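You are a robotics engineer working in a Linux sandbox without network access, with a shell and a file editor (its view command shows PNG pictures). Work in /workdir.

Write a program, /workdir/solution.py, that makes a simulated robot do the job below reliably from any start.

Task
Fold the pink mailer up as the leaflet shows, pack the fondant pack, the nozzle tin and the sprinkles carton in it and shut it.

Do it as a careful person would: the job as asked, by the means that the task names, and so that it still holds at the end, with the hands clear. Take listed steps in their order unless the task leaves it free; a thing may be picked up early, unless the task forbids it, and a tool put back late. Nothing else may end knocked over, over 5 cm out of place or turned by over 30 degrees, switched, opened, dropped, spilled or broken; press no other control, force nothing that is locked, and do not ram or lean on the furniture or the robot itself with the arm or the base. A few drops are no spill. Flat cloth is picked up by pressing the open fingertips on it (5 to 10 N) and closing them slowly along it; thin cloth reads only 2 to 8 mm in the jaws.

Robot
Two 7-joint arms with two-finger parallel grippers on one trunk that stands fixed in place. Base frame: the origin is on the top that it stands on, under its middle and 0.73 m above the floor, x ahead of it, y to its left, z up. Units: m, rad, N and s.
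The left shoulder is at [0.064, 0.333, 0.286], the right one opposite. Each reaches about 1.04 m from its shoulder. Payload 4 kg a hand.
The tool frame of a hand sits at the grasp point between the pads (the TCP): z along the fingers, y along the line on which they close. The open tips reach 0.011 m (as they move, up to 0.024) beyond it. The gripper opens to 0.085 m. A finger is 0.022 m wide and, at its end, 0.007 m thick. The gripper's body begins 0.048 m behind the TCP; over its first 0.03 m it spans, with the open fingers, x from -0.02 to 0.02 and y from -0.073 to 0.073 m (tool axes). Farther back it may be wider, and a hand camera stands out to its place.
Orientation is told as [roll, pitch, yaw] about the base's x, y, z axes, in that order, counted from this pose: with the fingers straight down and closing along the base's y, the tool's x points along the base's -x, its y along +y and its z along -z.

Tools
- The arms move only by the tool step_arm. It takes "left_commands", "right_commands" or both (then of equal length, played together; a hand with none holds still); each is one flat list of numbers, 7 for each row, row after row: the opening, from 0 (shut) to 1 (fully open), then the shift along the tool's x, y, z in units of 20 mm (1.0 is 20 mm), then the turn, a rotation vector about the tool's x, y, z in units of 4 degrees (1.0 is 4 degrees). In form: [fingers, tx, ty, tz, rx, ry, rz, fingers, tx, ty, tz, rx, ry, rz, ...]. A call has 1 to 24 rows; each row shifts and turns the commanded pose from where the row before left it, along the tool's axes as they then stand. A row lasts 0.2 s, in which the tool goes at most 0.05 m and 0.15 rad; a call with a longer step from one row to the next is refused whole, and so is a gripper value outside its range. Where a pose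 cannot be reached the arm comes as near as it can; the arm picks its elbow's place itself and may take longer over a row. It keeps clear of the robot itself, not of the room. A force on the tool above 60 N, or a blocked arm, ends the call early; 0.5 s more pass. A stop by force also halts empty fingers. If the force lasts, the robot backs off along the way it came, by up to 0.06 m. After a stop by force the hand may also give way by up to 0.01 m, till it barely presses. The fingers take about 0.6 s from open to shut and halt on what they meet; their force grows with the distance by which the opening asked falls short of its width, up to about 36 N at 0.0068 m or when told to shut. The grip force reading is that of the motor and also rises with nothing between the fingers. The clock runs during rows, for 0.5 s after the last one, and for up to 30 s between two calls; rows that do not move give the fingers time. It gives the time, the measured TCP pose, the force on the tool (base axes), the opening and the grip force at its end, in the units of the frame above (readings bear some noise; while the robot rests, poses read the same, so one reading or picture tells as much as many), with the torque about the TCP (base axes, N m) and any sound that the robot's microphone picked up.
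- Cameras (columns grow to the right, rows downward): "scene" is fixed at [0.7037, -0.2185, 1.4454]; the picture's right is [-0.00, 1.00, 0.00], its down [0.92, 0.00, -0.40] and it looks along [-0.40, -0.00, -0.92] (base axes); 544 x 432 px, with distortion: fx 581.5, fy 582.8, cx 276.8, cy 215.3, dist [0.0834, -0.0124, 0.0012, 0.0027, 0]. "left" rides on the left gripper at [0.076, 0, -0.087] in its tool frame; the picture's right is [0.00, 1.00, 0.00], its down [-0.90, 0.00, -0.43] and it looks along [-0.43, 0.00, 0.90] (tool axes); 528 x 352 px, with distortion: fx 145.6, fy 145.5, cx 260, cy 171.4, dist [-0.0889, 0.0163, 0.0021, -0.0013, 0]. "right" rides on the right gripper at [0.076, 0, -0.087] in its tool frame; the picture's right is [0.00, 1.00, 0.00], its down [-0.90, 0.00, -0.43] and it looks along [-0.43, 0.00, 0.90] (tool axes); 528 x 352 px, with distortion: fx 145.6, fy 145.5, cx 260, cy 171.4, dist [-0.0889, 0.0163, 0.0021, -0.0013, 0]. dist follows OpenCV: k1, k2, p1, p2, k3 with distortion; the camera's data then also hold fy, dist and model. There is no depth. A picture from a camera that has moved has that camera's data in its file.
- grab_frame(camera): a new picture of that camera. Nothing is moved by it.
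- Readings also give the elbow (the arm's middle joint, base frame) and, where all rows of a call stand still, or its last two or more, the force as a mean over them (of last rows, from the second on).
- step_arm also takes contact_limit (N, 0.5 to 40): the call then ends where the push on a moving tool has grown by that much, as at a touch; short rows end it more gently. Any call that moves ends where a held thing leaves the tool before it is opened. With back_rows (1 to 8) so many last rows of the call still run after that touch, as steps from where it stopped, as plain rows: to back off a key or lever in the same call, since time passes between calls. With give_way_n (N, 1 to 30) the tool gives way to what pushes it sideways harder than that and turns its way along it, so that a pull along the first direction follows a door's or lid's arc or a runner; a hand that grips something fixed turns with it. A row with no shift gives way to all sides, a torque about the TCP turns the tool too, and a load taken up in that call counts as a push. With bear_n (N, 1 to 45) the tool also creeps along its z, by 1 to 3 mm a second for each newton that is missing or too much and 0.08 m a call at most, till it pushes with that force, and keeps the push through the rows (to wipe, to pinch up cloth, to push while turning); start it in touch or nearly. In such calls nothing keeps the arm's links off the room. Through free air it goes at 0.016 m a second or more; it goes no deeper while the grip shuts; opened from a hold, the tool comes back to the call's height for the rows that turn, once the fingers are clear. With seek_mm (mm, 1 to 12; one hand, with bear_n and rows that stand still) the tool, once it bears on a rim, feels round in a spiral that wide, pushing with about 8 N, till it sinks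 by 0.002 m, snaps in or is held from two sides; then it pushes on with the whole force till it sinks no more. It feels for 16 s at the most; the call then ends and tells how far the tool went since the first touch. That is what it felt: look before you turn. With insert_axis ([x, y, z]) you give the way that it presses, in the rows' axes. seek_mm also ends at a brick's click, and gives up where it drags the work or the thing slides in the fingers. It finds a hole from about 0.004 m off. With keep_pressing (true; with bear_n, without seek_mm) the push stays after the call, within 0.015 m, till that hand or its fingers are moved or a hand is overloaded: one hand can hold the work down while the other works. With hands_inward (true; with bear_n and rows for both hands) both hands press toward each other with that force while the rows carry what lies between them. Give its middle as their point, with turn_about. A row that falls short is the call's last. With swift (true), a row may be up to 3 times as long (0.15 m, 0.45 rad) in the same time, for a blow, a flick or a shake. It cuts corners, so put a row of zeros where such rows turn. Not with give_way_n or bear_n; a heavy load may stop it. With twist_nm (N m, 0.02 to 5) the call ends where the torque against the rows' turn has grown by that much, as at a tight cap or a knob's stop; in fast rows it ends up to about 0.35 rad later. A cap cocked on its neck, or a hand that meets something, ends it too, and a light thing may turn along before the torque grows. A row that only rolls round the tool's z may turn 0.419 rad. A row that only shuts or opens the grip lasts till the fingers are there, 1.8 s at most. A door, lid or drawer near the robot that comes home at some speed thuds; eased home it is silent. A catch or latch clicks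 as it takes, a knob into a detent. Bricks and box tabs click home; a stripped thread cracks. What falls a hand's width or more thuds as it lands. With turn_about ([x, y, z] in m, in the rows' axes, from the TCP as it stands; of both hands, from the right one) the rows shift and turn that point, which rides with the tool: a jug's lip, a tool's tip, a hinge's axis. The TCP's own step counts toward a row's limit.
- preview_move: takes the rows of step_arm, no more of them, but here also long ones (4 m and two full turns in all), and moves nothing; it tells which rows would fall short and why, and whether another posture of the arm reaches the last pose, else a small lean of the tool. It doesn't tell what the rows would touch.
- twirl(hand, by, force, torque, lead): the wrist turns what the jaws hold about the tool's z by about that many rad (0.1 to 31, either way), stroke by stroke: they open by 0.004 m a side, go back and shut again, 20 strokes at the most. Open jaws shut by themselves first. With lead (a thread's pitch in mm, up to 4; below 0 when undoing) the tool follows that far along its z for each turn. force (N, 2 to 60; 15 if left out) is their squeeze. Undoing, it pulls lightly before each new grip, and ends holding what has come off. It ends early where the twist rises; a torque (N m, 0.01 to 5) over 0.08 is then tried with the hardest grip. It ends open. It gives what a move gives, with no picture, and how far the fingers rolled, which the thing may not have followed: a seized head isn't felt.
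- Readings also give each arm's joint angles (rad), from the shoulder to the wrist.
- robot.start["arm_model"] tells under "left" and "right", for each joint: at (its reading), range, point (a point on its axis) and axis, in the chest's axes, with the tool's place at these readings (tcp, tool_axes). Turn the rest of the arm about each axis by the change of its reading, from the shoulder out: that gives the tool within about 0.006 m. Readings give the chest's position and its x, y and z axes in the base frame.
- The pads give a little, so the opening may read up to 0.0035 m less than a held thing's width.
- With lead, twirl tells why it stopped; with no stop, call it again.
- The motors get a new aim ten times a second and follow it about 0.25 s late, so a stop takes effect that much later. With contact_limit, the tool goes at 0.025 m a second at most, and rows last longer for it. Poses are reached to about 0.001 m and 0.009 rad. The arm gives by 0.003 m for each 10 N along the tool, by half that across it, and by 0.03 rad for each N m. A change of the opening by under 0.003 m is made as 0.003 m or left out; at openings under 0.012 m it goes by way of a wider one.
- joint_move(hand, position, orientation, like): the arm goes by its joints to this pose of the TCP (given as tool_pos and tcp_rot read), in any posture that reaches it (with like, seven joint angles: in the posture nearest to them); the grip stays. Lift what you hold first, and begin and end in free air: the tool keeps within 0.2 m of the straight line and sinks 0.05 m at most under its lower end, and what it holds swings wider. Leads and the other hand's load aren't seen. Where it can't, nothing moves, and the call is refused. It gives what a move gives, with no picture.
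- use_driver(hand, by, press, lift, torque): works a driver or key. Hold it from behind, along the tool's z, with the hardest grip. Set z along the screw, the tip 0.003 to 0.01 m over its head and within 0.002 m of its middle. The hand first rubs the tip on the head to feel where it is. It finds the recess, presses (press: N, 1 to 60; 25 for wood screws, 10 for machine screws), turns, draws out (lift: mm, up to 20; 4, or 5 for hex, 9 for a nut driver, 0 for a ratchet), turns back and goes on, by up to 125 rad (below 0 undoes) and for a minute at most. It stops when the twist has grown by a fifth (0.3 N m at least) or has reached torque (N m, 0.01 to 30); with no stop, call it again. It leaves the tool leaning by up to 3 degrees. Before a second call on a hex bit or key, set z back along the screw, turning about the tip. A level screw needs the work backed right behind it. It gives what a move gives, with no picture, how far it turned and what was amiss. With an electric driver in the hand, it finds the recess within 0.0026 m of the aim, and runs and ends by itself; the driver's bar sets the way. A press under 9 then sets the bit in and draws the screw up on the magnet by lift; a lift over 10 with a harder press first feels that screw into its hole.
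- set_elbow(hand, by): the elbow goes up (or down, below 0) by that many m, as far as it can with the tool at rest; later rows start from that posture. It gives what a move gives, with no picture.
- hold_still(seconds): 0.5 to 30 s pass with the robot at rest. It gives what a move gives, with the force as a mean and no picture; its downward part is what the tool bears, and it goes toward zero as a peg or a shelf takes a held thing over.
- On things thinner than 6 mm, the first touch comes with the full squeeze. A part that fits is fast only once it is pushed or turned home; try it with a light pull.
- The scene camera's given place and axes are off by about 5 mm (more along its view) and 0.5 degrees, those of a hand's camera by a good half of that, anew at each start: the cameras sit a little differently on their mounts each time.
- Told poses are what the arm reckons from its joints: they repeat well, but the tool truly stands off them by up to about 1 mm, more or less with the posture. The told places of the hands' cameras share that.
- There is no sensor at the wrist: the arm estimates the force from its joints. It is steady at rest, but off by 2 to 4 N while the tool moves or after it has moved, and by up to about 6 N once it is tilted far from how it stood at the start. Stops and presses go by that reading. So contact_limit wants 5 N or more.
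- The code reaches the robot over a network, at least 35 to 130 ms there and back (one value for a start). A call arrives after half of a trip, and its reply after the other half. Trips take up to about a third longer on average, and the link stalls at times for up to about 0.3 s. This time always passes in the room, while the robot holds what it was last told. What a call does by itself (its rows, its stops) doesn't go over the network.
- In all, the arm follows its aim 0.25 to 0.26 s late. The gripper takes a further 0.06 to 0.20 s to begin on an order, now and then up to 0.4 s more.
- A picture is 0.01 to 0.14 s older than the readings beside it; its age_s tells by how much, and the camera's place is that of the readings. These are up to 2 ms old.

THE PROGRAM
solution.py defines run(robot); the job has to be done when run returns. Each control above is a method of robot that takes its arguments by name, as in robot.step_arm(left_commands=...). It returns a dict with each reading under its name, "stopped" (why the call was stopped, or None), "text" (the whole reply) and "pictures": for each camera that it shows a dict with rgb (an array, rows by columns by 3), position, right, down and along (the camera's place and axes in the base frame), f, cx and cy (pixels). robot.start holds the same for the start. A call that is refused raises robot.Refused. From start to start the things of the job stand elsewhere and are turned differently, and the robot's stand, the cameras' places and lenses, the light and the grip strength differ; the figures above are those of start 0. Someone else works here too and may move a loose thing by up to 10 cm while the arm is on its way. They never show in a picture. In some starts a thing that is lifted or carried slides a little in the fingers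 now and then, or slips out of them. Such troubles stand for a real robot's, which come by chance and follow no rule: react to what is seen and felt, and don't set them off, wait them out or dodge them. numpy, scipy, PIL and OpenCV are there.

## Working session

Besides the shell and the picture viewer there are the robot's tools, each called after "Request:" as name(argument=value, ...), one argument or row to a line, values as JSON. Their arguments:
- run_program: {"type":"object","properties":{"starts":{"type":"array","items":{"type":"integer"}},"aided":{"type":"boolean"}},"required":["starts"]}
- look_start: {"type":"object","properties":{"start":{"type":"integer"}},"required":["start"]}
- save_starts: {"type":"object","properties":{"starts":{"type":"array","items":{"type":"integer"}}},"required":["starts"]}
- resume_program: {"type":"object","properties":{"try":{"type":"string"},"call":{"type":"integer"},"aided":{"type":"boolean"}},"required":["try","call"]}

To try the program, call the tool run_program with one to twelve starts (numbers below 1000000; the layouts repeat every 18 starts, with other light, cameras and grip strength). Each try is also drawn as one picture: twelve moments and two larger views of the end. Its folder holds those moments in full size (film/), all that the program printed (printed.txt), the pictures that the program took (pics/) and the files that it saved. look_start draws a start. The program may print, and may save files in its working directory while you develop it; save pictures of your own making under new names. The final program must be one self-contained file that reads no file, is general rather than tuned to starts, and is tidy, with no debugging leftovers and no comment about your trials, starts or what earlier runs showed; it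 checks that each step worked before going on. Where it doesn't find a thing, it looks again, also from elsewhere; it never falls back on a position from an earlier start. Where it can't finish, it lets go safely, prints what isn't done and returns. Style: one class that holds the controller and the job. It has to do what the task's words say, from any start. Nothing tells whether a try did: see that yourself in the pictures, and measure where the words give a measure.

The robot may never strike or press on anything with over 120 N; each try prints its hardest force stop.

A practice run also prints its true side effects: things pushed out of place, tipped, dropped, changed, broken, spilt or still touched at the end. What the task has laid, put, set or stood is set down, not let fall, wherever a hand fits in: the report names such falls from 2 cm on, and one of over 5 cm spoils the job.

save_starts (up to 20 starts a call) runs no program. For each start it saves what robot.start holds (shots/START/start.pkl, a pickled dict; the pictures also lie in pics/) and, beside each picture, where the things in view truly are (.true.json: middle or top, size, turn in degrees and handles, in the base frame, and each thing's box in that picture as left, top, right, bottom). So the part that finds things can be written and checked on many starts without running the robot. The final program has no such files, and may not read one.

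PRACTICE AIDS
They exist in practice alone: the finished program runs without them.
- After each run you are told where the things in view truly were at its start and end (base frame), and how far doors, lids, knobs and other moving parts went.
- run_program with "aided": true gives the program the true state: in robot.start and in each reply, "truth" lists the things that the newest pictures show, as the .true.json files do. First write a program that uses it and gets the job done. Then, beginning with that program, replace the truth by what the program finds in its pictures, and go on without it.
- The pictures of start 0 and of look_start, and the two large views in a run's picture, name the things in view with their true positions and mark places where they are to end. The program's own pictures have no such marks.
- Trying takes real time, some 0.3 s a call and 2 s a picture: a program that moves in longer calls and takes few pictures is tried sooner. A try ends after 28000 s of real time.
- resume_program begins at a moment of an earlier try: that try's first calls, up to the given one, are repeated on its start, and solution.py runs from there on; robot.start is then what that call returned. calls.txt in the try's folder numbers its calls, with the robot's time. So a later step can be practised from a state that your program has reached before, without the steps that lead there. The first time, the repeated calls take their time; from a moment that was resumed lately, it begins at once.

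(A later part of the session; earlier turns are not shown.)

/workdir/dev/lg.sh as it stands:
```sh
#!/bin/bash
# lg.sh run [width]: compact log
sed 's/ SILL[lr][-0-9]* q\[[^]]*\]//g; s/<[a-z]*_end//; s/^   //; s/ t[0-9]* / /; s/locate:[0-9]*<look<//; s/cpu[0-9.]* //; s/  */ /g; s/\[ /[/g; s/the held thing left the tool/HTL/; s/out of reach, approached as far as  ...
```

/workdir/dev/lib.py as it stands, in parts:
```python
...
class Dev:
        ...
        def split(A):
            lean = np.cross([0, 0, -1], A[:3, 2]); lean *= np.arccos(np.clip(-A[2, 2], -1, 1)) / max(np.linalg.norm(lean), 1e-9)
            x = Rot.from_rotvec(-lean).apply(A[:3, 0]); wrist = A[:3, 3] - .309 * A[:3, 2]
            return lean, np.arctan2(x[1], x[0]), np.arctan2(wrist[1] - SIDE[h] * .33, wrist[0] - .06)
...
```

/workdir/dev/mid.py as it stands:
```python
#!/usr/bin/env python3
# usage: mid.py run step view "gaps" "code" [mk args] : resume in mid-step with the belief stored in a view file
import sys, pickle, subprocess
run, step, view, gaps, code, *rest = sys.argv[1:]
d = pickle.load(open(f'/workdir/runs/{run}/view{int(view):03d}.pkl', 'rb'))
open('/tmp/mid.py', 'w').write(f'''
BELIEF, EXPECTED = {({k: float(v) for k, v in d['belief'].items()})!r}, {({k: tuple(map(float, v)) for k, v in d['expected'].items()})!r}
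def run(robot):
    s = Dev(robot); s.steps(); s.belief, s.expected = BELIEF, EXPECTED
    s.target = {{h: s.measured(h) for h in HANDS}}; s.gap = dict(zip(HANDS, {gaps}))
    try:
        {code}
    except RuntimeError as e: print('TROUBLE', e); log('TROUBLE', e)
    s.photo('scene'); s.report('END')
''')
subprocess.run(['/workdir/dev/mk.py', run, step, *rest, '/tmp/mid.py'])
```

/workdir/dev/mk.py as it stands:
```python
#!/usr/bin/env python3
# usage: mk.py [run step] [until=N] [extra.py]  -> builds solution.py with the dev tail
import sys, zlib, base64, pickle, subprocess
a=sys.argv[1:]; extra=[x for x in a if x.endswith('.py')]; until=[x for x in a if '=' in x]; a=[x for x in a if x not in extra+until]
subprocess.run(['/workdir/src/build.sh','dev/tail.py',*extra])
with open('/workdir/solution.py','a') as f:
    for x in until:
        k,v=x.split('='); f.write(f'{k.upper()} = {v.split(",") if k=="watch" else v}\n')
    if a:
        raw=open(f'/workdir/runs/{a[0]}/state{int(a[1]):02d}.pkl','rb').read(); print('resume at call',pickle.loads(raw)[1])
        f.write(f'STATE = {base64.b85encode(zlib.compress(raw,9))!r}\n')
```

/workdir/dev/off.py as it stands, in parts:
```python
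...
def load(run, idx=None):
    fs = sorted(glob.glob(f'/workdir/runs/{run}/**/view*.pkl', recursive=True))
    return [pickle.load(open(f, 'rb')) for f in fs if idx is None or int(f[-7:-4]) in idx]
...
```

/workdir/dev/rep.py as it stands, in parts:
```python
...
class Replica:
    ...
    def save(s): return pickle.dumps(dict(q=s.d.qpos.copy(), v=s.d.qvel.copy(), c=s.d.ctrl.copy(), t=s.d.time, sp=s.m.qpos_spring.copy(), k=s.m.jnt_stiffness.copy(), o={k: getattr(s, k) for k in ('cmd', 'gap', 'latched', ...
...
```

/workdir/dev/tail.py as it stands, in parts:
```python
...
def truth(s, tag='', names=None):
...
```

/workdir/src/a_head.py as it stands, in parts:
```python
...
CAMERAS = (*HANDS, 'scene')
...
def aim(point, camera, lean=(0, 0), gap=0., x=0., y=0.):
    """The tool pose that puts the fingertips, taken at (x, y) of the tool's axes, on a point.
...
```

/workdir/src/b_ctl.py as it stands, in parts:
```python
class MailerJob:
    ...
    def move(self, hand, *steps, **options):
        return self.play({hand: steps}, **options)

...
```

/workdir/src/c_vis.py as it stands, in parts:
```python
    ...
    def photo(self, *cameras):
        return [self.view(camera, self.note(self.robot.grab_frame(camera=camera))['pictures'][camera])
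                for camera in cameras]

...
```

```bash
cd /workdir; for s in 27 19 ; do echo "== $s"; dev/lg.sh 062_start$s 200 | awk '/STEP 5/{f=1} /STEP 6/{f=0} f' | tail -n 30 | grep -v 'travel\|let_go' ; done; echo; for s in 23 24 18 27 14 7 19 21; do echo "== $s"; dev/lg.sh 062_start$s 200 | awk '/STEP 5/{f=1} /STEP 6/{f=0} f' | grep -B3 -A5 -m1 'grip:260<latch' | grep -v 'GAUGE\|grip:\|raise_elbow' ; done
```

```text
== 27
c272 wait:268<raise_outer |R [-100 35 22] g3 F[-2 1 6] 
c273 raise_outer:1224 |L [168 7 95] g0 F[-1 0 -2] 
 LOOK confirm lrs d0.5 m0.007 v79 at[208.8 -83.1 84.9] err[-0.2 0.9 0.4] frea+=90/85 baea+=90/89 ou+=48/49 ri+=8/9 frea-=85/87 baea-=95/89
 GAUGE ou+ 49
c277 grip:260<latch |L [171 14 107] g85 F[0 0 -1] |R [-99 35 22] g3 F[-2 2 6] 
c278 latch:1244 |L [115 7 45] g85 F[-2 0 0] |R [-99 34 22] g3 F[-2 2 6] 
c279 raise_elbow:279<latch |L [115 8 46] g85 F[1 0 -1] |R [-98 34 22] g3 F[-1 1 6] ['left hand OOR: row 1']
c280 latch:1246 |L [64 8 65] g85 F[2 0 -1] 
c281 latch:1247 |L [88 7 38] g32 F[0 0 3] |R [-99 34 22] g3 F[-2 2 7] 
c282 latch:1249 |L [89 20 40] g33 F[0 -2 0] |R [-98 34 22] g3 F[-1 1 6] 
c283 latch:1251 |L [89 29 43] g33 F[1 -2 1] |R [-98 34 22] g3 F[-1 1 6] 
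c284 latch:1254 |L [94 29 31] g32 F[0 -1 12] |R [-98 34 22] g3 F[0 0 7] 
c285 latch:1256 |L [94 29 31] g32 F[0 -1 12] |R [-98 34 22] g3 F[0 0 7] 
c286 latch:1260 |L [94 29 30] g32 F[1 -1 20] |R [-98 34 22] g3 F[0 0 7] 
c287 latch:1256 |L [106 28 28] g33 F[-10 1 14] |R [-97 33 22] g3 F[2 1 7] 
c288 latch:1260 |L [107 28 27] g33 F[-9 2 21] |R [-97 33 22] g3 F[1 1 7] 
c289 latch:1256 |L [110 28 27] g33 F[-11 1 16] |R [-97 33 22] g3 F[2 1 6] 
c290 latch:1260 |L [110 28 27] g33 F[-11 2 21] |R [-97 33 22] g3 F[2 0 8] 
c291 latch:1256 |L [114 27 28] g34 F[-13 -2 21] |R [-95 33 22] g3 F[5 3 4] 
c292 latch:1256 |L [114 27 28] g34 F[-13 -1 22] 
c293 latch:1260 |L [113 27 27] g34 F[-10 0 35] 
c294 latch:1260 |L [113 26 25] g34 F[-10 1 47] |R [-95 33 22] g3 F[5 1 7] 
c295 wait:268<latch |L [113 26 24] g34 F[-12 0 42] ['heard: click, click']
c296 latch:1265 |L [96 29 41] g32 F[1 -1 -1] |R [-96 33 22] g3 F[3 -1 6] 
c297 latch:1268 |L [89 8 76] g32 F[0 0 0] |R [-97 33 22] g3 F[2 -1 6] 
c298 latch:1269 |L [121 -11 127] g32 F[0 1 -2] |R [-97 33 22] g3 F[2 -2 6] 
c302 swing:273<rest |L [416 -120 170] g32 F[1 0 -1] 
== 19
c238 raise_outer:1224 |L [168 8 94] g0 F[1 1 0] |R [-101 39 24] g3 F[-3 0 10] 
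 LOOK confirm lrs d0.3 m0.013 v72 at[206.9 -79.5 87.3] err[0.9 2.5 0.1] frea+=89/85 baea+=89/89 ou+=46/48 ri+=11/11 in+=88/90 baea-=93/89
 GAUGE ou+ 48
c242 grip:260<latch |L [171 15 107] g85 F[1 1 -1] |R [-101 38 24] g3 F[-3 0 10] 
c243 latch:1244 |L [115 8 45] g85 F[1 -1 2] |R [-100 38 24] g3 F[-2 0 10] 
c244 raise_elbow:279<latch |L [115 8 45] g85 F[1 1 1] |R [-100 38 24] g3 F[-2 0 10] ['left hand OOR: row 1']
c245 latch:1246 |L [64 8 64] g85 F[4 1 -2] |R [-100 38 24] g3 F[-2 0 10] 
c246 latch:1247 |L [89 7 37] g32 F[0 1 2] |R [-100 38 24] g3 F[-1 0 9] 
c247 latch:1249 |L [90 21 40] g32 F[2 1 1] |R [-100 38 24] g3 F[0 0 10] 
c248 raise_elbow:279<latch |R [-100 38 24] g3 F[0 0 10] ['left hand OOR: row 1']
c249 latch:1251 |L [90 30 43] g32 F[1 1 1] |R [-100 38 24] g3 F[0 0 10] 
c250 latch:1254 |L [94 29 31] g32 F[1 0 10] |R [-100 38 24] g3 F[0 0 10] 
c251 latch:1256 |L [95 29 31] g32 F[1 -1 10] |R [-100 38 24] g3 F[0 0 10] 
c252 latch:1260 |L [94 29 30] g32 F[1 0 18] |R [-100 38 24] g3 F[0 -1 10] 
c253 latch:1256 |L [106 29 28] g33 F[-9 1 18] |R [-99 38 24] g3 F[1 -1 10] 
c254 latch:1260 |L [106 28 28] g32 F[-9 0 21] |R [-99 37 24] g3 F[1 -1 10] 
c255 latch:1256 |L [110 28 29] g33 F[-12 0 18] |R [-99 37 24] g3 F[1 -1 10] 
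c256 latch:1256 |L [114 28 29] g34 F[-13 0 15] |R [-95 35 24] g3 F[9 -2 10] 
c257 latch:1260 |L [114 28 29] g34 F[-13 0 19] |R [-95 35 24] g3 F[8 -2 10] 
c258 latch:1256 |L [114 28 29] g34 F[-13 0 19] |R [-95 36 24] g3 F[9 -2 10] 
c259 latch:1260 |L [114 27 27] g33 F[-11 0 35] |R [-95 36 24] g3 F[9 -1 10] 
c260 latch:1260 |L [114 27 25] g33 F[-9 1 48] |R [-95 36 24] g3 F[9 -1 11] 
c261 wait:268<latch |L [114 26 24] g33 F[-9 0 45] |R [-95 35 24] g3 F[9 -1 10] ['heard: click, click']
c262 latch:1265 |L [96 30 41] g32 F[1 0 -2] |R [-97 35 24] g3 F[4 -3 10] 
c263 latch:1268 |L [89 8 76] g32 F[0 1 -1] |R [-98 36 24] g3 F[2 -2 9] 
c264 latch:1269 |L [121 -11 126] g32 F[3 0 -1] |R [-98 36 24] g3 F[2 -2 9] 
c268 swing:273<rest |L [407 -139 170] g32 F[1 2 2] |R [-233 -167 170] g36 F[1 0 0] 

== 23
c253 raise_outer:1224 |L [167 8 94] g0 F[0 0 1] |R [-100 37 23] g3 F[-1 0 5] 
 LOOK confirm lrs d0.2 m0.009 v73 at[209.2 -83.4 85.6] err[-1.8 0.6 0.2] frea+=88/85 baea+=89/89 ou+=43/45 ri+=9/7 in+=86/86 frea-=87/86 baea-=95/89 ri-=8/8 in-=88/89
c258 latch:1244 |L [114 8 45] g85 F[0 0 2] 
c260 latch:1246 |L [64 8 64] g85 F[3 -1 -1] 
c261 latch:1247 |L [85 7 45] g34 F[2 3 20] |R [-99 37 23] g3 F[-1 0 3] 
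c262 latch:1249 |L [86 14 48] g35 F[2 -8 20] 
== 24
c280 raise_outer:1224 |L [168 7 94] g0 F[1 3 -1] |R [-100 33 23] g3 F[-1 0 4] 
 LOOK confirm lrs d0.4 m0.010 v80 at[206.7 -82.2 85.4] err[-0.3 0.8 -0.1] back=87/84 frea+=89/85 baea+=89/89 ou+=44/44 in+=88/88 frea-=86/86
c285 latch:1244 |L [114 8 44] g85 F[-1 1 -1] |R [-99 33 23] g3 F[-1 0 4] 
c287 latch:1246 |L [64 7 64] g85 F[2 1 -3] 
c288 latch:1247 |L [86 7 46] g32 F[5 5 20] |R [-100 33 23] g3 F[-2 -1 4] 
c289 latch:1249 |L [87 12 50] g33 F[0 -8 24] 
== 18
c286 raise_outer:1224 |L [168 6 94] g0 F[-1 -1 -1] |R [-100 38 24] g3 F[-6 3 8] 
 LOOK confirm lrs d0.4 m0.014 v84 at[212.8 -84.7 83.8] err[-0.2 2.3 -0.4] frea+=88/85 baea+=89/89 ou+=43/46 in+=89/89 frea-=84/81 baea-=96/89 ri-=9/8 in-=88/90
c291 latch:1244 |L [115 7 46] g85 F[0 -1 2] |R [-99 38 25] g3 F[-5 3 8] 
c293 latch:1246 |L [64 7 65] g85 F[2 0 -1] |R [-99 37 25] g3 F[-5 3 8] 
c294 latch:1247 |L [85 7 45] g34 F[0 4 17] |R [-100 38 24] g3 F[-6 3 9] 
c295 latch:1249 |L [87 12 48] g35 F[2 -7 16] |R [-99 38 24] g3 F[-5 3 8] 
== 27
c273 raise_outer:1224 |L [168 7 95] g0 F[-1 0 -2] 
 LOOK confirm lrs d0.5 m0.007 v79 at[208.8 -83.1 84.9] err[-0.2 0.9 0.4] frea+=90/85 baea+=90/89 ou+=48/49 ri+=8/9 frea-=85/87 baea-=95/89
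c278 latch:1244 |L [115 7 45] g85 F[-2 0 0] |R [-99 34 22] g3 F[-2 2 6] 
c280 latch:1246 |L [64 8 65] g85 F[2 0 -1] 
c281 latch:1247 |L [88 7 38] g32 F[0 0 3] |R [-99 34 22] g3 F[-2 2 7] 
c282 latch:1249 |L [89 20 40] g33 F[0 -2 0] |R [-98 34 22] g3 F[-1 1 6] 
== 14
c272 raise_outer:1224 |L [167 8 95] g0 F[0 0 -1] |R [-100 39 24] g3 F[-4 5 8] 
 LOOK confirm lrs d0.3 m0.024 v77 at[211.7 -82.2 85.5] err[-0.3 1.8 0.1] ou+=48/50 in+=89/89 frea-=86/85 baea-=95/89 ri-=9/11
c277 latch:1244 |L [115 8 46] g85 F[1 0 0] |R [-99 38 24] g3 F[-3 6 8] 
c279 latch:1246 |L [64 8 65] g85 F[3 1 -1] |R [-99 38 24] g3 F[-3 5 8] 
c280 latch:1247 |L [87 8 38] g32 F[0 0 1] |R [-99 38 24] g3 F[-3 5 8] 
c281 latch:1249 |L [89 20 41] g32 F[1 1 1] |R [-99 38 24] g3 F[-2 5 9] 
== 7
c242 raise_outer:1224 |L [168 7 93] g0 F[-1 0 0] |R [-102 39 24] g3 F[-4 2 8] 
 LOOK confirm lrs d0.3 m0.016 v69 at[205.2 -78.2 89. ] err[0.2 2.8 0.1] frea+=89/86 ou+=47/49 ri+=11/11 in+=88/90
c247 latch:1244 |L [115 8 45] g85 F[0 -2 0] |R [-102 38 24] g3 F[-4 2 8] 
c249 latch:1246 |L [64 8 64] g85 F[1 0 -1] |R [-102 38 24] g3 F[-4 2 8] 
c250 latch:1247 |L [89 8 37] g32 F[-3 1 1] |R [-102 38 24] g3 F[-4 2 7] 
c251 latch:1249 |L [89 20 40] g32 F[-1 0 3] |R [-101 38 24] g3 F[-3 2 8] 
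== 19
c238 raise_outer:1224 |L [168 8 94] g0 F[1 1 0] |R [-101 39 24] g3 F[-3 0 10] 
 LOOK confirm lrs d0.3 m0.013 v72 at[206.9 -79.5 87.3] err[0.9 2.5 0.1] frea+=89/85 baea+=89/89 ou+=46/48 ri+=11/11 in+=88/90 baea-=93/89
c243 latch:1244 |L [115 8 45] g85 F[1 -1 2] |R [-100 38 24] g3 F[-2 0 10] 
c245 latch:1246 |L [64 8 64] g85 F[4 1 -2] |R [-100 38 24] g3 F[-2 0 10] 
c246 latch:1247 |L [89 7 37] g32 F[0 1 2] |R [-100 38 24] g3 F[-1 0 9] 
c247 latch:1249 |L [90 21 40] g32 F[2 1 1] |R [-100 38 24] g3 F[0 0 10] 
== 21
c278 raise_outer:1224 |L [168 8 93] g0 F[1 0 -1] |R [-100 37 23] g3 F[-2 0 3] 
 LOOK confirm lrs d0.2 m0.022 v81 at[207.4 -81.8 86.5] err[-0.6 1.2 0. ] frea+=89/85 baea+=89/89 ou+=48/47 ri+=9/9 frea-=85/85
c283 latch:1244 |L [115 8 45] g85 F[-3 -2 0] 
c285 latch:1246 |L [64 8 64] g85 F[0 0 -2] 
c286 latch:1247 |L [89 8 36] g33 F[-2 0 2] |R [-99 36 23] g3 F[-1 1 6] 
c287 latch:1249 |L [89 21 41] g33 F[1 -1 1] |R [-99 36 23] g3 F[0 1 5] 
```

```bash
cd /workdir; grep -n "" runs/062_start23/calls.txt | sed -n '255,263p' | cut -c1-150; cat > /tmp/x.py <<'E'
def probe(s):
    side=1; hand='left'
    def pad(u, z, gap, lean, v=8, fore=-9):
        return aim((side * u, v, z), -90, (side * lean, fore), gap, y=-side * gap / 2), gap
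    N=('ou+','ri+','in+','frea+','baea+','front','back')
    truth(s,'begin',N)
    s.move(hand, pad(104.5, 53, 65, 15), pad(104.5, 53, 45, 15), pad(104.5, 42, 40, 8), pad(104.5, 36, 32, 0), speed=60)
    truth(s,'closed',N); s.photo(*CAMERAS)
E
python3 dev/mid.py 062_start23 5 73 "(85,0)" "probe(s)" /tmp/x.py
```

```text
255:255 410.2 s grab_frame
256:256 410.5 s grab_frame
257:257 412.7 s step_arm
258:258 414.2 s step_arm
259:259 417.1 s set_elbow
260:260 418.5 s step_arm
261:261 421.1 s step_arm
262:262 422.7 s step_arm
263:263 423.7 s set_elbow
1569 solution.py
resume at call 202
```

Request:
resume_program(
  try="062_start23",
  call=260,
  aided=true,
)

```text
start 23: the program ran to its end; ended at 423 s after 11 calls; force stops 0; side effects: kit box left back ear is still touched; kit box right side is still touched; kit box right inner is still touched; picture: runs/063_start23/film.png
truly, at the start (base frame, m): pink mailer middle [0.169, 0.113, 0.002], turned -80.0 degrees; fondant pack middle [0.0, 0.55, 0.012], turned -140.0 degrees; pink mailer inside top [0.173, 0.113, 0.003], turned -80.0 degrees; nozzle tin middle [0.107, -0.192, 0.011], turned 125.0 degrees; sprinkles carton middle [0.282, -0.186, 0.013], turned 33.0 degrees; pink mailer right lid wing middle [0.357, 0.031, 0.002], turned to 0.0 degrees (shut 90.0, open 0.0); pink mailer right back ear middle [0.274, 0.005, 0.002], turned to 0.0 degrees (shut 90.0, open 0.0); pink mailer lid middle [0.336, 0.143, 0.002], turned to -0.0 degrees (shut 90.0, open 0.0); pink mailer tuck flap middle [0.415, 0.157, 0.002], turned to -0.0 degrees (shut 90.0, open 0.0); leaflet middle [0.482, 0.548, 0.133], turned -92.0 degrees; pink mailer back wall middle [0.253, 0.128, 0.002], turned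 to -0.0 degrees (shut 90.0, open 0.0); pink mailer right outer wall middle [0.192, -0.018, 0.002], turned to -0.0 degrees (shut 90.0, open 0.0); pink mailer right wall top middle [0.198, -0.05, 0.002], turned to 0.0 degrees (shut 90.0, open 0.0); pink mailer right inner wall middle [0.204, -0.081, 0.002], turned to 0.0 degrees (shut 90.0, open 0.0); pink mailer left lid wing middle [0.316, 0.254, 0.002], turned to 0.0 degrees (shut 90.0, open 0.0); pink mailer left back ear middle [0.23, 0.25, 0.002], turned to 0.0 degrees (shut 90.0, open 0.0)
truly, at the end (base frame, m): pink mailer middle [0.206, -0.082, 0.002], turned 88.0 degrees; fondant pack middle [0.0, 0.55, 0.012], turned -140.0 degrees; pink mailer inside top [0.202, -0.082, 0.003], turned 88.0 degrees; nozzle tin middle [0.291, 0.354, 0.011], turned -60.0 degrees; sprinkles carton middle [0.291, -0.329, 0.013], turned 0.0 degrees; pink mailer left back ear middle [0.164, -0.179, 0.034], turned to 92.6 degrees (shut 90.0, open 0.0); pink mailer right wall top middle [0.21, 0.019, 0.063], turned to 17.2 degrees (shut 90.0, open 0.0); pink mailer right inner wall middle [0.209, -0.004, 0.048], turned to 109.9 degrees (shut 90.0, open 0.0); pink mailer right outer wall middle [0.21, 0.021, 0.031], turned to 90.8 degrees (shut 90.0, open 0.0); pink mailer right back ear middle [0.172, 0.018, 0.034], turned to 92.2 degrees (shut 90.0, open 0.0); pink mailer left outer wall middle [0.201, -0.215, 0.002], turned to 1.1 degrees (shut 90.0, open 0.0); pink mailer right front ear middle [0.257, 0.015, 0.038], turned to 91.9 degrees (shut 90.0, open 0.0); pink mailer left inner wall middle [0.199, -0.246, 0.032], turned to 88.1 degrees (shut 90.0, open 0.0); pink mailer left front ear middle [0.249, -0.185, 0.038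], turned to 87.3 degrees (shut 90.0, open 0.0); pink mailer left wall top middle [0.199, -0.247, 0.003], turned to 8.4 degrees (shut 90.0, open 0.0); pink mailer right lid wing middle [0.131, 0.034, 0.113], turned to 0.5 degrees (shut 90.0, open 0.0)
truly, parts that move: pink mailer right lid wing turns from 90 (shut) to 0 (open) degrees: 0 at the start, 0 to 0.6 on the way, 0.5 at the end; pink mailer right back ear turns from 90 (shut) to 0 (open) degrees: 0 at the start, 0 to 151.2 on the way, 92.2 at the end; pink mailer lid turns from 90 (shut) to 0 (open) degrees: -0 at the start, -0.2 to 0.3 on the way, 0 at the end; pink mailer tuck flap turns from 90 (shut) to 0 (open) degrees: -0 at the start, -0 to -0 on the way, 0 at the end; pink mailer back wall turns from 90 (shut) to 0 (open) degrees: -0 at the start, -0.2 to 83.4 on the way, 78.1 at the end; pink mailer right outer wall turns from 90 (shut) to 0 (open) degrees: -0 at the start, -8.2 to 90.8 on the way, 90.8 at the end; pink mailer right wall top turns from 90 (shut) to 0 (open) degrees: 0 at the start, 0 to 21.6 on the way, 17.2 at the end; pink mailer right inner wall turns from 90 (shut) to 0 (open) degrees: 0 at the start, 0 to 154.4 on the way, 109.9 at the end
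```

```bash
cd /workdir; cat runs/063_start23/log.txt | cut -c1-420; ls runs/063_start23/pics | head -30; cat dev/mont.py
```

```text
begin true[211.  -84.   85.4] z0.004 frea+=88.4[ 99 -48  42] baea+=88.9[99 37 38] ou+=87.9[103  -1  35] ri+=8.6[103  -1  68] in+=86.4[74  0 69]
   c206 t422 probe:1559<<module> |L [85  8 44] g34 F[ 1  3 18] |R [-100   38   22] g3 F[-3  2  3] 
closed true[206.  -82.   87.7] z0.002 frea+=91.8[ 99 -47  38] baea+=92.1[99 38 34] ou+=90.8[103   0  31] ri+=16.5[101   0  63] in+=111.0[78  0 48]
END t422 v65 at[204.5 -80.   88.4] err[-1.5  2.   0.7] frea+=92/85 baea+=92/88 ou+=91/48 ri+=17/10 in+=110/89 frea-=87/89 baea-=93/89 ri-=8/11 in-=88/86
300_left.json
300_left.png
302_right.json
302_right.png
303_scene.json
303_scene.png
305_left.json
305_left.png
306_right.json
306_right.png
307_scene.json
307_scene.png
308_left.json
308_left.png
309_right.json
309_right.png
310_scene.json
310_scene.png
311_scene.json
311_scene.png
import sys
from PIL import Image, ImageDraw
# usage: mont.py out cols scale files...
out,cols,sc=sys.argv[1],int(sys.argv[2]),float(sys.argv[3]); fs=sys.argv[4:]
ims=[Image.open(f).convert('RGB') for f in fs]
w=int(max(i.width for i in ims)*sc); h=int(max(i.height for i in ims)*sc)
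W=Image.new('RGB',(w*cols,h*((len(ims)+cols-1)//cols)))
for j,i in enumerate(ims):
    i=i.resize((int(i.width*sc),int(i.height*sc)),Image.LANCZOS); ImageDraw.Draw(i).text((3,3),fs[j].split('/')[-1],fill=(255,255,0))
    W.paste(i,((j%cols)*w,(j//cols)*h))
W.save(out)
```

```bash
cd /workdir/runs/063_start23/pics; python3 - <<'E'
from PIL import Image
a=Image.open('308_left.png').crop((130,60,400,300)).resize((675,600),Image.LANCZOS)
b=Image.open('309_right.png').crop((200,60,528,352)).resize((675,600),Image.LANCZOS)
W=Image.new('RGB',(1350,600)); W.paste(a,(0,0)); W.paste(b,(675,0)); W.save('/workdir/v/m.png')
E
```

```text
(no output)
```

View /workdir/v/m.png

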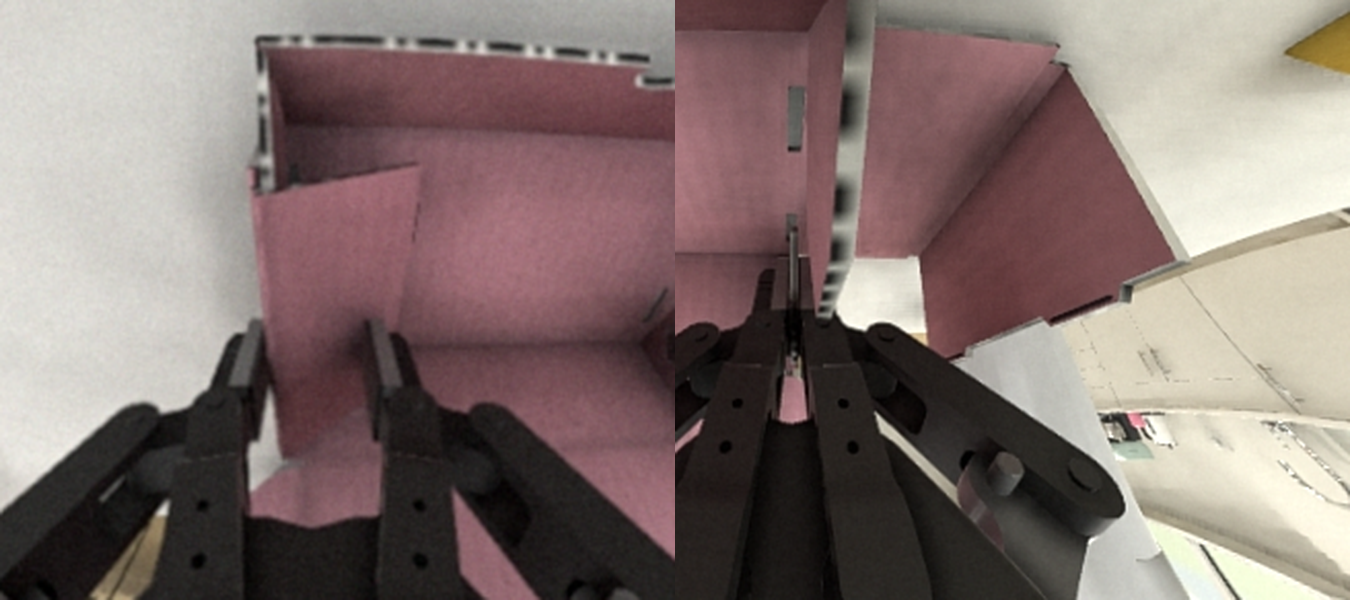

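```bash
cd /workdir; cat > dev/ang.py <<'E'
import sys,pickle,glob,numpy as np
run,key=sys.argv[1],'pink mailer '+sys.argv[2]
for d in sorted(glob.glob(f'/workdir/runs/{run}_start*')):
    out=[];last=None
    for f in sorted(glob.glob(d+'/view*.pkl')):
        try: v=pickle.load(open(f,'rb'))
        except Exception as e: continue
        t=v['T'].get(key)
        if t and (last is None or abs(t['now']-last)>.9): last=t['now']; out.append(f"v{int(f[-7:-4])}:{last:.0f}")
    print(d.split('/')[-1],' '.join(out))
E
python3 dev/ang.py 062 'front wall'; python3 dev/ang.py 055 'front wall'; dev/lg.sh 062_start23 190 | awk '/STEP 2/{f=1} /STEP 4/{f=0} f' | grep -v 'GAUGE\|grip:\|travel\|swing'
```

```text
062_start14 v1:0 v25:36 v30:80 v37:70 v48:80 v55:72 v66:81 v78:88 v80:90 v122:89
062_start18 v1:0 v36:34 v41:80 v54:78 v59:80 v62:73 v73:80 v85:66 v90:57
062_start19 v1:0 v27:37 v32:80 v39:73 v61:80 v73:88 v77:90
062_start21 v1:0 v31:35 v36:80 v43:72 v54:80 v61:73 v72:80 v82:88 v84:90
062_start23 v15:0 v27:32 v32:80 v53:71 v64:80
062_start24 v14:0 v29:33 v34:80 v55:72 v66:81
062_start27 v15:0 v27:33 v32:80 v39:71 v50:80 v57:73 v68:81 v80:88 v82:90 v124:89
062_start7 v1:-0 v26:34 v31:79 v36:71 v58:80 v70:88 v74:90
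055_start10 v8:0 v40:22 v48:77 v55:71 v77:77 v87:88 v91:90
055_start13 v1:0 v59:34 v64:79 v71:72 v93:80 v105:88 v107:90 v148:89
055_start14 v1:0 v28:33 v33:80 v40:72 v51:74 v62:80 v74:88 v76:90
055_start2 v1:0 v49:35 v54:79 v61:71 v72:72 v83:79 v95:88 v97:90
055_start6 v14:0
055_start9 v15:0
STEP 2 folding the front wall c49 t89
 LOOK drag lr d0.3 m0.000 v18 at[168.3 111.6 -80.1] err[-0.7 -1.4 -0.5]
c54 drag:1035 |R [54 43 7] g0 F[0 0 0] 
c55 drag:1036 |L [-171 229 172] g49 F[-1 0 -1] |R [54 43 3] g0 F[3 -2 12] 
c56 drag:1037 |R [208 62 3] g0 F[-6 0 13] 
c57 lift:316<drag |R [213 60 108] g0 F[0 0 -1] 
 LOOK drag lr d0.3 m0.000 v20 at[200.2 18.9 -79.6] err[0.2 -1.1 -0.1]
 LOOK drag lr d0.3 m0.000 v22 at[200. 19.5 -79.6] err[-0. -0.5 -0.1]
c63 drag:1035 |R [20 88 8] g0 F[-1 1 0] 
c64 drag:1036 |L [-265 216 172] g49 F[-1 0 -1] |R [20 89 5] g0 F[3 -1 18] 
c65 drag:1037 |L [-265 216 172] g49 F[-1 0 -1] |R [74 236 5] g0 F[-3 -4 12] 
c66 lift:316<drag |L [-265 216 172] g49 F[-1 0 -1] |R [78 237 109] g0 F[0 0 0] 
 LOOK drag lr d0.4 m0.000 v24 at[312.4 4.9 -79.9] err[-0.6 -0.1 -0.3]
 LOOK approach lr d0.2 m0.001 v26 at[312.3 3.9 -79.9] err[-0.7 -1.1 -0.3]
c73 bear_down:1049<begin |L [26 11 9] g49 F[0 0 0] |R [24 -126 69] g0 F[-1 0 -1] 
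c74 bear_down:1050<begin |L [26 12 5] g51 F[-4 -2 18] 
c75 lift:316<bear_down |L [26 12 5] g52 F[-4 -3 24] 
c76 lift:316<bear_down |L [26 12 5] g52 F[-5 -4 26] 
c77 lift:316<bear_down |L [27 12 5] g52 F[-5 -5 31] 
c78 begin:1068 |L [27 12 4] g52 F[-5 -5 31] |R [24 -127 7] g0 F[0 0 0] 
c79 fold_front:1087 |L [27 13 5] g52 F[-4 2 27] |R [25 -117 0] g0 F[-1 -18 9] 
c80 finish:1071 |L [27 14 4] g53 F[-3 5 25] |R [26 -85 50] g0 F[4 -10 8] 
c81 wait:268<finish |L [27 14 4] g53 F[-3 6 25] |R [26 -84 51] g0 F[3 -9 9] 
c82 finish:1073 |L [27 14 4] g53 F[-3 6 26] |R [24 -112 79] g0 F[-1 0 1] 
c83 lift:316<finish |L [25 7 63] g49 F[0 1 -1] ['row 3 (left hand): HTL']
c84 lift:316<finish |L [24 6 76] g49 F[0 -1 0] 
 LOOK confirm lrs d0.2 m0.001 v29 at[314.5 2.9 -79.3] err[-0.5 -1.1 -0.2] front=32/32
 LOOK approach lr d0.2 m0.004 v31 at[315.3 4. -79.6] err[0.3 0. -0.6]
c93 bear_down:1049<begin |L [5 63 12] g68 F[0 0 1] 
c94 bear_down:1050<begin |L [5 62 6] g70 F[-4 -2 18] 
c95 lift:316<bear_down |L [5 62 6] g71 F[-4 -3 22] 
c96 lift:316<bear_down |L [5 62 6] g70 F[-5 -3 23] 
c97 begin:1068 |L [5 62 6] g72 F[-4 -3 24] |R [25 -127 6] g0 F[0 -1 0] 
c98 finish:1071 |L [6 64 6] g71 F[-2 -2 20] |R [24 -29 29] g0 F[-2 -10 9] 
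c99 wait:268<finish |L [6 64 6] g71 F[-2 -2 20] |R [24 -28 29] g0 F[-2 -8 7] 
c100 finish:1073 |L [6 65 6] g71 F[-2 -1 20] |R [23 -112 79] g0 F[0 0 0] 
c101 lift:316<finish |L [5 62 61] g68 F[0 0 -1] |R [24 -112 79] g0 F[0 1 0] ['row 3 (left hand): HTL']
c102 lift:316<finish |L [5 62 80] g67 F[1 0 -1] 
 LOOK confirm lrs d0.2 m0.005 v34 at[317.6 4.2 -79.3] err[-0.4 0.2 -0.3] front=80/83
STEP 3 creasing the ears and inner wall of an end c105 t159
 LOOK approach lr d0.3 m0.002 v36 at[317. 3.8 -79.2] err[-1. -0.2 -0.1]
c111 take_front:1098<place |R [-1 -55 31] g44 F[0 0 1] 
c113 slide:1104<place |R [-52 10 29] g3 F[0 -1 -1] 
c114 slide:1104<place |R [10 40 30] g3 F[0 -1 1] 
c116 let_go:1109<place |R [1 -58 91] g36 F[1 0 0] 
 LOOK approach lr d0.2 m0.002 v38 at[301.1 1.3 89.6] err[-0.9 -1.7 -0.4] front=80/82
c122 bear_down:1049 |R [-33 61 7] g68 F[1 -1 0] 
c123 bear_down:1050 |R [-32 61 4] g72 F[-3 1 20] 
c124 lift:316<bear_down |R [-32 60 4] g72 F[-3 2 26] 
c126 fold_front_ear:1150 |L [89 -42 30] g0 F[29 -17 13] |R [-43 69 5] g73 F[-17 10 32] 
c127 wait:268<fold_front_ear |L [88 -42 29] g0 F[28 -17 11] |R [-43 69 4] g73 F[-17 10 32] 
c128 fold_front_ear:1152 |L [116 -26 80] g0 F[-1 0 -1] |R [-36 65 3] g72 F[-6 6 26] 
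 LOOK confirm lrs d0.2 m0.006 v41 at[286. -8.2 91.5] err[-2. -1.2 -0.8] front=80/63 frea+=6/85
c133 fold_back_ear:1159 |L [165 78 9] g0 F[1 1 2] |R [-24 51 3] g72 F[-6 6 26] 
c134 fold_back_ear:1160 |L [157 79 2] g0 F[18 -5 8] |R [-24 51 3] g72 F[-6 6 26] 
c135 fold_back_ear:1161 |L [74 78 21] g0 F[2 0 3] |R [-25 51 3] g72 F[-6 7 26] 
c136 wait:268<fold_back_ear |L [74 78 21] g0 F[2 0 2] |R [-25 50 3] g72 F[-7 7 26] 
c137 fold_back_ear:1163 |L [126 78 82] g0 F[-1 -1 -1] |R [-24 50 3] g72 F[-6 6 26] 
 LOOK confirm lrs d0.2 m0.016 v44 at[285.7 -7.5 92.1] err[-2.3 -0.5 -0.2] baea+=86/90
c142 fold_inner:1168 |L [239 5 10] g0 F[0 0 0] |R [-25 50 3] g72 F[-6 7 26] 
c143 fold_inner:1169 |L [229 6 1] g0 F[19 -5 2] |R [-25 50 3] g72 F[-6 6 26] 
c144 fold_inner:1170 |L [211 6 39] g0 F[12 -1 7] |R [-25 51 3] g72 F[-7 7 26] 
c145 fold_inner:1171 |L [133 4 8] g0 F[-1 0 5] |R [-25 50 3] g72 F[-6 7 26] 
c146 wait:268<fold_inner |R [-25 50 3] g72 F[-6 7 26] 
c147 fold_inner:1174 |L [171 5 80] g0 F[0 0 0] |R [-25 50 3] g72 F[-6 7 26] 
 LOOK confirm lrs d0.3 m0.027 v47 at[286.1 -8.6 92.1] err[-1.9 -0.6 -0.4] front=80/66 ri+=9/10 in+=89/90
c151 lift:316 |R [-21 46 42] g66 F[1 1 0] ['row 2 (right hand): HTL']
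c152 lift:316 |R [-22 48 52] g70 F[0 -1 1] 
c153 lift:316 |R [-22 49 80] g70 F[1 0 1] 
```

```bash
cd /workdir; for d in 062_start{23,24,18,27,14,7,19,21} 055_start{10,13,14,2}; do echo "== $d"; dev/lg.sh $d 190 | grep -A4 -B1 'fold_front_ear:11[45]' | grep 'fold_front_ear:11[45]\|LOOK confirm\|TROUBLE\|bear_down' | grep -v 'wait\|F\[-\?[0-2] -\?[0-2] -\?[0-2]\] |R.*g[67]\|g[67].*|R.*F\[-\?[0-2] -\?[0-2] -\?[0-2]\] $' | sed 's/LOOK confirm lrs//; s/lift:[0-9]*<//' | cut -c1-130; done
```

```text
== 062_start23
c126 fold_front_ear:1150 |L [89 -42 30] g0 F[29 -17 13] |R [-43 69 5] g73 F[-17 10 32] 
  d0.2 m0.006 v41 at[286. -8.2 91.5] err[-2. -1.2 -0.8] front=80/63 frea+=6/85
  d0.2 m0.065 v55 at[295.9 -1.8 88.6] err[-1.1 -1.8 -0.3] front=71/73 frea-=88/85
  d0.2 m0.065 v55 at[295.9 -1.8 88.6] err[-1.1 -1.8 -0.4]OLD
== 062_start24
c146 fold_front_ear:1152 |L [116 -26 80] g0 F[-1 2 -3] |R [-37 66 3] g71 F[-7 6 26] 
  d0.3 m0.007 v43 at[286.8 -10.8 90.9] err[-1.2 0.2 -0.8] front=80/79 frea+=6/85
  d0.2 m0.061 v57 at[298.9 -1.2 89. ] err[-0.1 -1.2 -0.4] front=72/74 baea+=86/89 frea-=86/85
  d0.2 m0.061 v57 at[298.9 -1.2 89. ] err[-0.1 -1.2 0. ]OLD
== 062_start18
c157 fold_front_ear:1150 |L [88 -41 29] g0 F[23 -13 10] |R [-45 70 5] g72 F[-17 9 32] 
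  d0.5 m0.007 v50 at[277. -8.4 94.7] err[1. 0.6 -0.5] front=80/74 frea+=11/85
c207 fold_front_ear:1150 |L [34 61 4] g70 F[3 2 24] |R [-75 -33 26] g0 F[-2 3 0] 
  d0.2 m0.045 v64 at[299.8 0.5 90. ] err[-0.2 -0.5 -0. ] front=73/75 in+=88/89 frea-=85/85
  d0.2 m0.045 v64 at[299.8 0.5 90. ] err[-0.2 -0.5 -0. ]OLD
== 062_start27
  d0.2 m0.004 v41 at[296.1 -0.4 91.8] err[-0.9 -1.4 0. ] front=71/71 frea+=88/85
  d0.1 m0.017 v59 at[300. -2.7 90.3] err[-0. -0.7 -0.2] front=73/74 in+=88/90 frea-=86/88
== 062_start14
  d0.2 m0.006 v39 at[295.1 -1. 91. ] err[0.1 0. -0.1] front=70/71 frea+=89/85
c165 fold_front_ear:1150 |L [35 62 4] g67 F[0 0 4] |R [-123 -45 49] g0 F[-1 0 0] ['row 9 (right hand): the force on the tool passe
TROUBLE RuntimeError('stopped in row 9 (right hand): the force on the tool passed its limit at 61 N (the readings are from after t
  d0.1 m0.013 v57 at[298.7 -0.3 89.9] err[0.7 -1.3 -0.1] front=72/75 frea-=86/85
== 062_start7
  d0.2 m0.005 v38 at[305.6 -3.4 90.6] err[0.6 -1.4 -0.6] front=71/73 frea+=88/86
c163 fold_front_ear:1150 |L [33 60 4] g70 F[2 1 26] |R [-74 -34 26] g0 F[-1 4 0] 
  d0.1 m0.018 v49 at[305. -6.3 91.1] err[1. -1.3 -0.1] in+=88/91 frea-=85/85
== 062_start19
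c125 fold_front_ear:1150 |L [75 -34 21] g0 F[3 1 1] |R [-33 61 4] g70 F[-2 1 24] 
  d0.1 m0.005 v41 at[300.4 0.1 90.2] err[-0.6 0.1 -0.3] front=73/75 frea+=87/85
  d0.2 m0.020 v52 at[298.9 -2.5 90.9] err[-1.1 -0.5 0.3] front=73/74 frea-=85/85
== 062_start21
  d0.2 m0.007 v45 at[301.6 -1. 90.1] err[-1.4 -1. -0.4] front=72/74 frea+=87/85
  d0.2 m0.018 v63 at[300.2 -2.3 90.2] err[0.2 1.7 0.2] front=73/75 in+=88/90 frea-=86/85
== 055_start10
  d0.2 m0.007 v57 at[298.3 -2.1 89.5] err[-0.7 -2.1 -0.5] front=71/71 frea+=84/85
c213 fold_front_ear:1142 |L [34 62 4] g72 F[5 2 23] |R [-117 -26 80] g0 F[-3 0 0] 
  d0.1 m0.019 v68 at[298.6 -2.5 90.6] err[0.6 0.5 0. ] front=72/73 frea+=84/85 frea-=83/85
== 055_start13
  d0.2 m0.006 v73 at[297.5 0.1 90.3] err[-0.5 -0.9 -0.3] front=72/75 frea+=86/85
  d0.1 m0.017 v84 at[297.5 0.1 91. ] err[-0.5 2.1 -0.1] frea+=86/85 baea+=86/89 in+=88/92 frea-=85/85
== 055_start14
  d0.2 m0.005 v42 at[294.3 -0.4 90.6] err[-0.7 -0.4 0. ] front=72/73 frea+=88/85
  d0.1 m0.013 v53 at[294.8 -2.3 91.1] err[0.8 -1.3 -0. ] front=74/76 frea-=85/85
== 055_start2
  d0.2 m0.007 v63 at[299. 0.7 90.4] err[-1. -1.3 -0.2] front=71/73 frea+=86/85
  d0.1 m0.015 v74 at[299.5 -1.5 90.9] err[-0.5 -1.5 -0.2] baea+=86/89 in+=88/90 frea-=84/85
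```

```bash
cd /workdir; for s in 27 14 21 18; do echo "== $s"; dev/lg.sh 062_start$s 175 | grep -m1 -B6 'TROUBLE' | grep -v 'GAUGE\|TROUBLE'; done; echo; dev/lg.sh 062_start7 200 | grep -A2 -B3 'TROUBLE' | grep -v 'grip:\|withdraw' | head -24;  dev/lg.sh 062_start19 200 | grep -A3 -B7 'TROUBLE' | grep -v 'grip:'
```

```text
== 27
 LOOK confirm lrs d0.1 m0.005 v44 at[296. -1.5 92.1] err[-1. -0.5 -0.2] baea+=87/88
c141 travel:313<fold_inner |L [240 6 80] g0 F[-2 1 1] |R [-33 60 4] g70 F[-4 2 24] 
c142 fold_inner:1168 |L [238 6 7] g0 F[0 0 1] |R [-33 60 4] g70 F[-4 2 24] 
c143 fold_inner:1169 |L [230 7 0] g0 F[18 -2 10] |R [-33 60 4] g70 F[-4 2 24] 
c144 fold_inner:1170 |L [228 7 1] g0 F[0 -1 0] |R [-33 59 4] g68 F[0 -1 4] ['row 3 (right hand): the force on the tool passed its limit at 60 N (the readings are from after th
== 14
c160 bear_down:1049 |L [34 62 11] g68 F[0 1 -1] |R [-135 -85 80] g0 F[1 4 1] 
c161 bear_down:1050 |L [34 62 5] g70 F[2 2 14] 
c162 lift:316<bear_down |L [34 62 4] g69 F[3 3 21] 
c163 lift:316<bear_down |L [34 62 4] g70 F[3 3 25] 
c164 travel:313<fold_front_ear |L [34 61 4] g70 F[3 3 25] |R [-128 -88 80] g0 F[-1 0 -3] 
c165 fold_front_ear:1150 |L [35 62 4] g67 F[0 0 4] |R [-123 -45 49] g0 F[-1 0 0] ['row 9 (right hand): the force on the tool passed its limit at 61 N (the readings are from af
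== 21
 LOOK confirm lrs d0.1 m0.007 v48 at[301.8 -3. 90.3] err[-0.2 -1. -0.3] baea+=88/90
c150 travel:313<fold_inner |L [239 3 77] g0 F[-2 0 1] |R [-34 63 4] g70 F[-5 3 24] 
c151 fold_inner:1168 |L [240 4 6] g0 F[0 -1 0] |R [-34 63 4] g70 F[-5 3 23] 
c152 fold_inner:1169 |L [231 5 0] g0 F[17 -4 15] |R [-34 63 4] g70 F[-5 3 23] 
c153 fold_inner:1170 |L [229 4 1] g0 F[-1 1 1] |R [-35 63 4] g68 F[1 1 6] ['row 4 (right hand): the force on the tool passed its limit at 60 N (the readings are from after the
== 18
c75 bear_down:1050<begin |L [-25 9 5] g51 F[2 1 15] |R [-26 -131 68] g0 F[-2 2 0] 
c76 lift:316<bear_down |L [-26 9 5] g52 F[3 2 22] 
c77 lift:316<bear_down |L [-26 9 5] g52 F[4 2 26] 
c78 lift:316<bear_down |L [-26 9 5] g52 F[3 2 29] 
c79 begin:1068 |L [-26 9 5] g52 F[3 2 29] |R [-27 -129 6] g0 F[0 1 1] 
c80 fold_front:1087 |L [-26 9 5] g50 F[2 0 5] |R [-26 -124 -1] g0 F[0 1 0] ['row 6 (left hand): the force on the tool passed its limit at 60 N (the readings are from after the

 PICK sprinkles carton at [4.6 224.7] left angle 180 lean 48 cost 20 for pick_up:1524<park<make_way
c33 pick_up:838<pick_up |L [306 181 86] g64 F[0 -1 1] ["left hand OOR: row 14 (row 14: the arm would meet the robot's body; short by 0.023 m and 0.122 rad)"]
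TROUBLE RuntimeError('a pose is out of reach')
--
 FIT sprinkles carton (array([291.2, -354. ]), -29, np.float64(0.56)) (array([291., -353., 13.]), 150.0)
c411 pick_up:848<pick_up |R [-354 -47 40] g64 F[-1 1 1] 
 FIT sprinkles carton (array([290.7, -353.4]), 150, np.float64(1.21)) (array([291., -353., 13.]), 150.0)
TROUBLE RuntimeError('the sprinkles carton is not where it was')
--
 FIT sprinkles carton (array([291.4, -353.9]), -31, np.float64(0.14)) (array([291., -353., 13.]), 150.0)
c441 pick_up:848<pick_up |R [-354 -48 39] g64 F[0 0 1] 
 FIT sprinkles carton (array([291. , -354.1]), 151, np.float64(0.85)) (array([291., -353., 13.]), 150.0)
TROUBLE RuntimeError('the sprinkles carton is not where it was')
--
 FIT sprinkles carton (array([291.3, -353.7]), -31, np.float64(0.14)) (array([291., -353., 13.]), 150.0)
c471 pick_up:848<pick_up |R [-355 -48 40] g64 F[-1 0 0] 
 FIT sprinkles carton (array([290.7, -353.7]), 151, np.float64(0.92)) (array([291., -353., 13.]), 150.0)
TROUBLE RuntimeError('the sprinkles carton is not where it was')
--
 PICK sprinkles carton at [292. -353.1] right angle 0 lean 8 cost 0 for pick_up:1524<put_in<pack
c499 pick_up:838<pick_up |R [-353 -50 66] g64 F[0 0 0] 
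 FIT sprinkles carton (array([292.4, -353.5]), -28, np.float64(0.63)) (array([291., -353., 13.]), 150.0)
TROUBLE RuntimeError('the sprinkles carton is not where it was')
--
c335 swing:273<rest |L [320 -120 171] g36 F[2 0 1] 
STEP 7 packing the fondant pack c335 t511
 LOOK pack lrs d1.1 m0.000 v89 at[246.9 -0.9 90.1] err[1.9 0.1 0.1] back=89/90 frea-=90/90 baea-=90/90 ou-=90/90 ri-=93/85 in-=86/95
 PICK fondant pack at [191.1 -456.1] right angle 0 lean 16 cost 4 for pick_up:1524<put_in<pack
c342 pick_up:838<pick_up |L [321 -118 171] g36 F[2 -1 1] |R [-462 53 69] g68 F[2 -1 0] 
 FIT fondant pack None (array([165., -548., 12.]), -72.0)
TROUBLE RuntimeError('the fondant pack is not where it was')
c344 withdraw:339 |L [321 -118 171] g36 F[2 -1 1] |R [-472 46 113] g68 F[3 0 0] 
c345 travel:313<withdraw |R [-473 46 134] g68 F[2 0 -1] 
c346 travel:313<rest |L [320 -119 171] g36 F[3 3 1] |R [-320 -118 177] g68 F[1 0 0] 
--
c470 tuck_in:1363 |L [-29 71 46] g70 F[2 0 1] |R [-71 -58 141] g50 F[4 0 -1] 
c472 tuck_in:1365 |L [-29 71 46] g70 F[2 4 0] |R [-69 -52 99] g3 F[3 -4 -1] 
c473 wait:268 |L [-29 71 46] g70 F[2 4 0] 
c474 tuck_in:1367 |L [-29 70 46] g70 F[1 2 0] |R [-68 -63 116] g3 F[4 0 -1] 
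c476 tuck_in:1369 |R [-109 -58 140] g40 F[4 -1 -3] ["right hand OOR: row 2 (row 2: the arm would meet the robot's body; short by 0.004 m and 0.0 rad)"]
TROUBLE RuntimeError('a pose is out of reach')
c477 withdraw:339 |L [-29 59 90] g70 F[0 2 -1] |R [-110 -58 139] g40 F[3 0 -3] 
c478 travel:313<withdraw |L [-29 59 134] g70 F[1 3 0] 
c479 withdraw:339 |L [-29 59 134] g70 F[0 3 0] ["right hand OOR: row 1 (row 1: the arm would meet the robot's body; short by 0.015 m and 0.0 rad)"]
```

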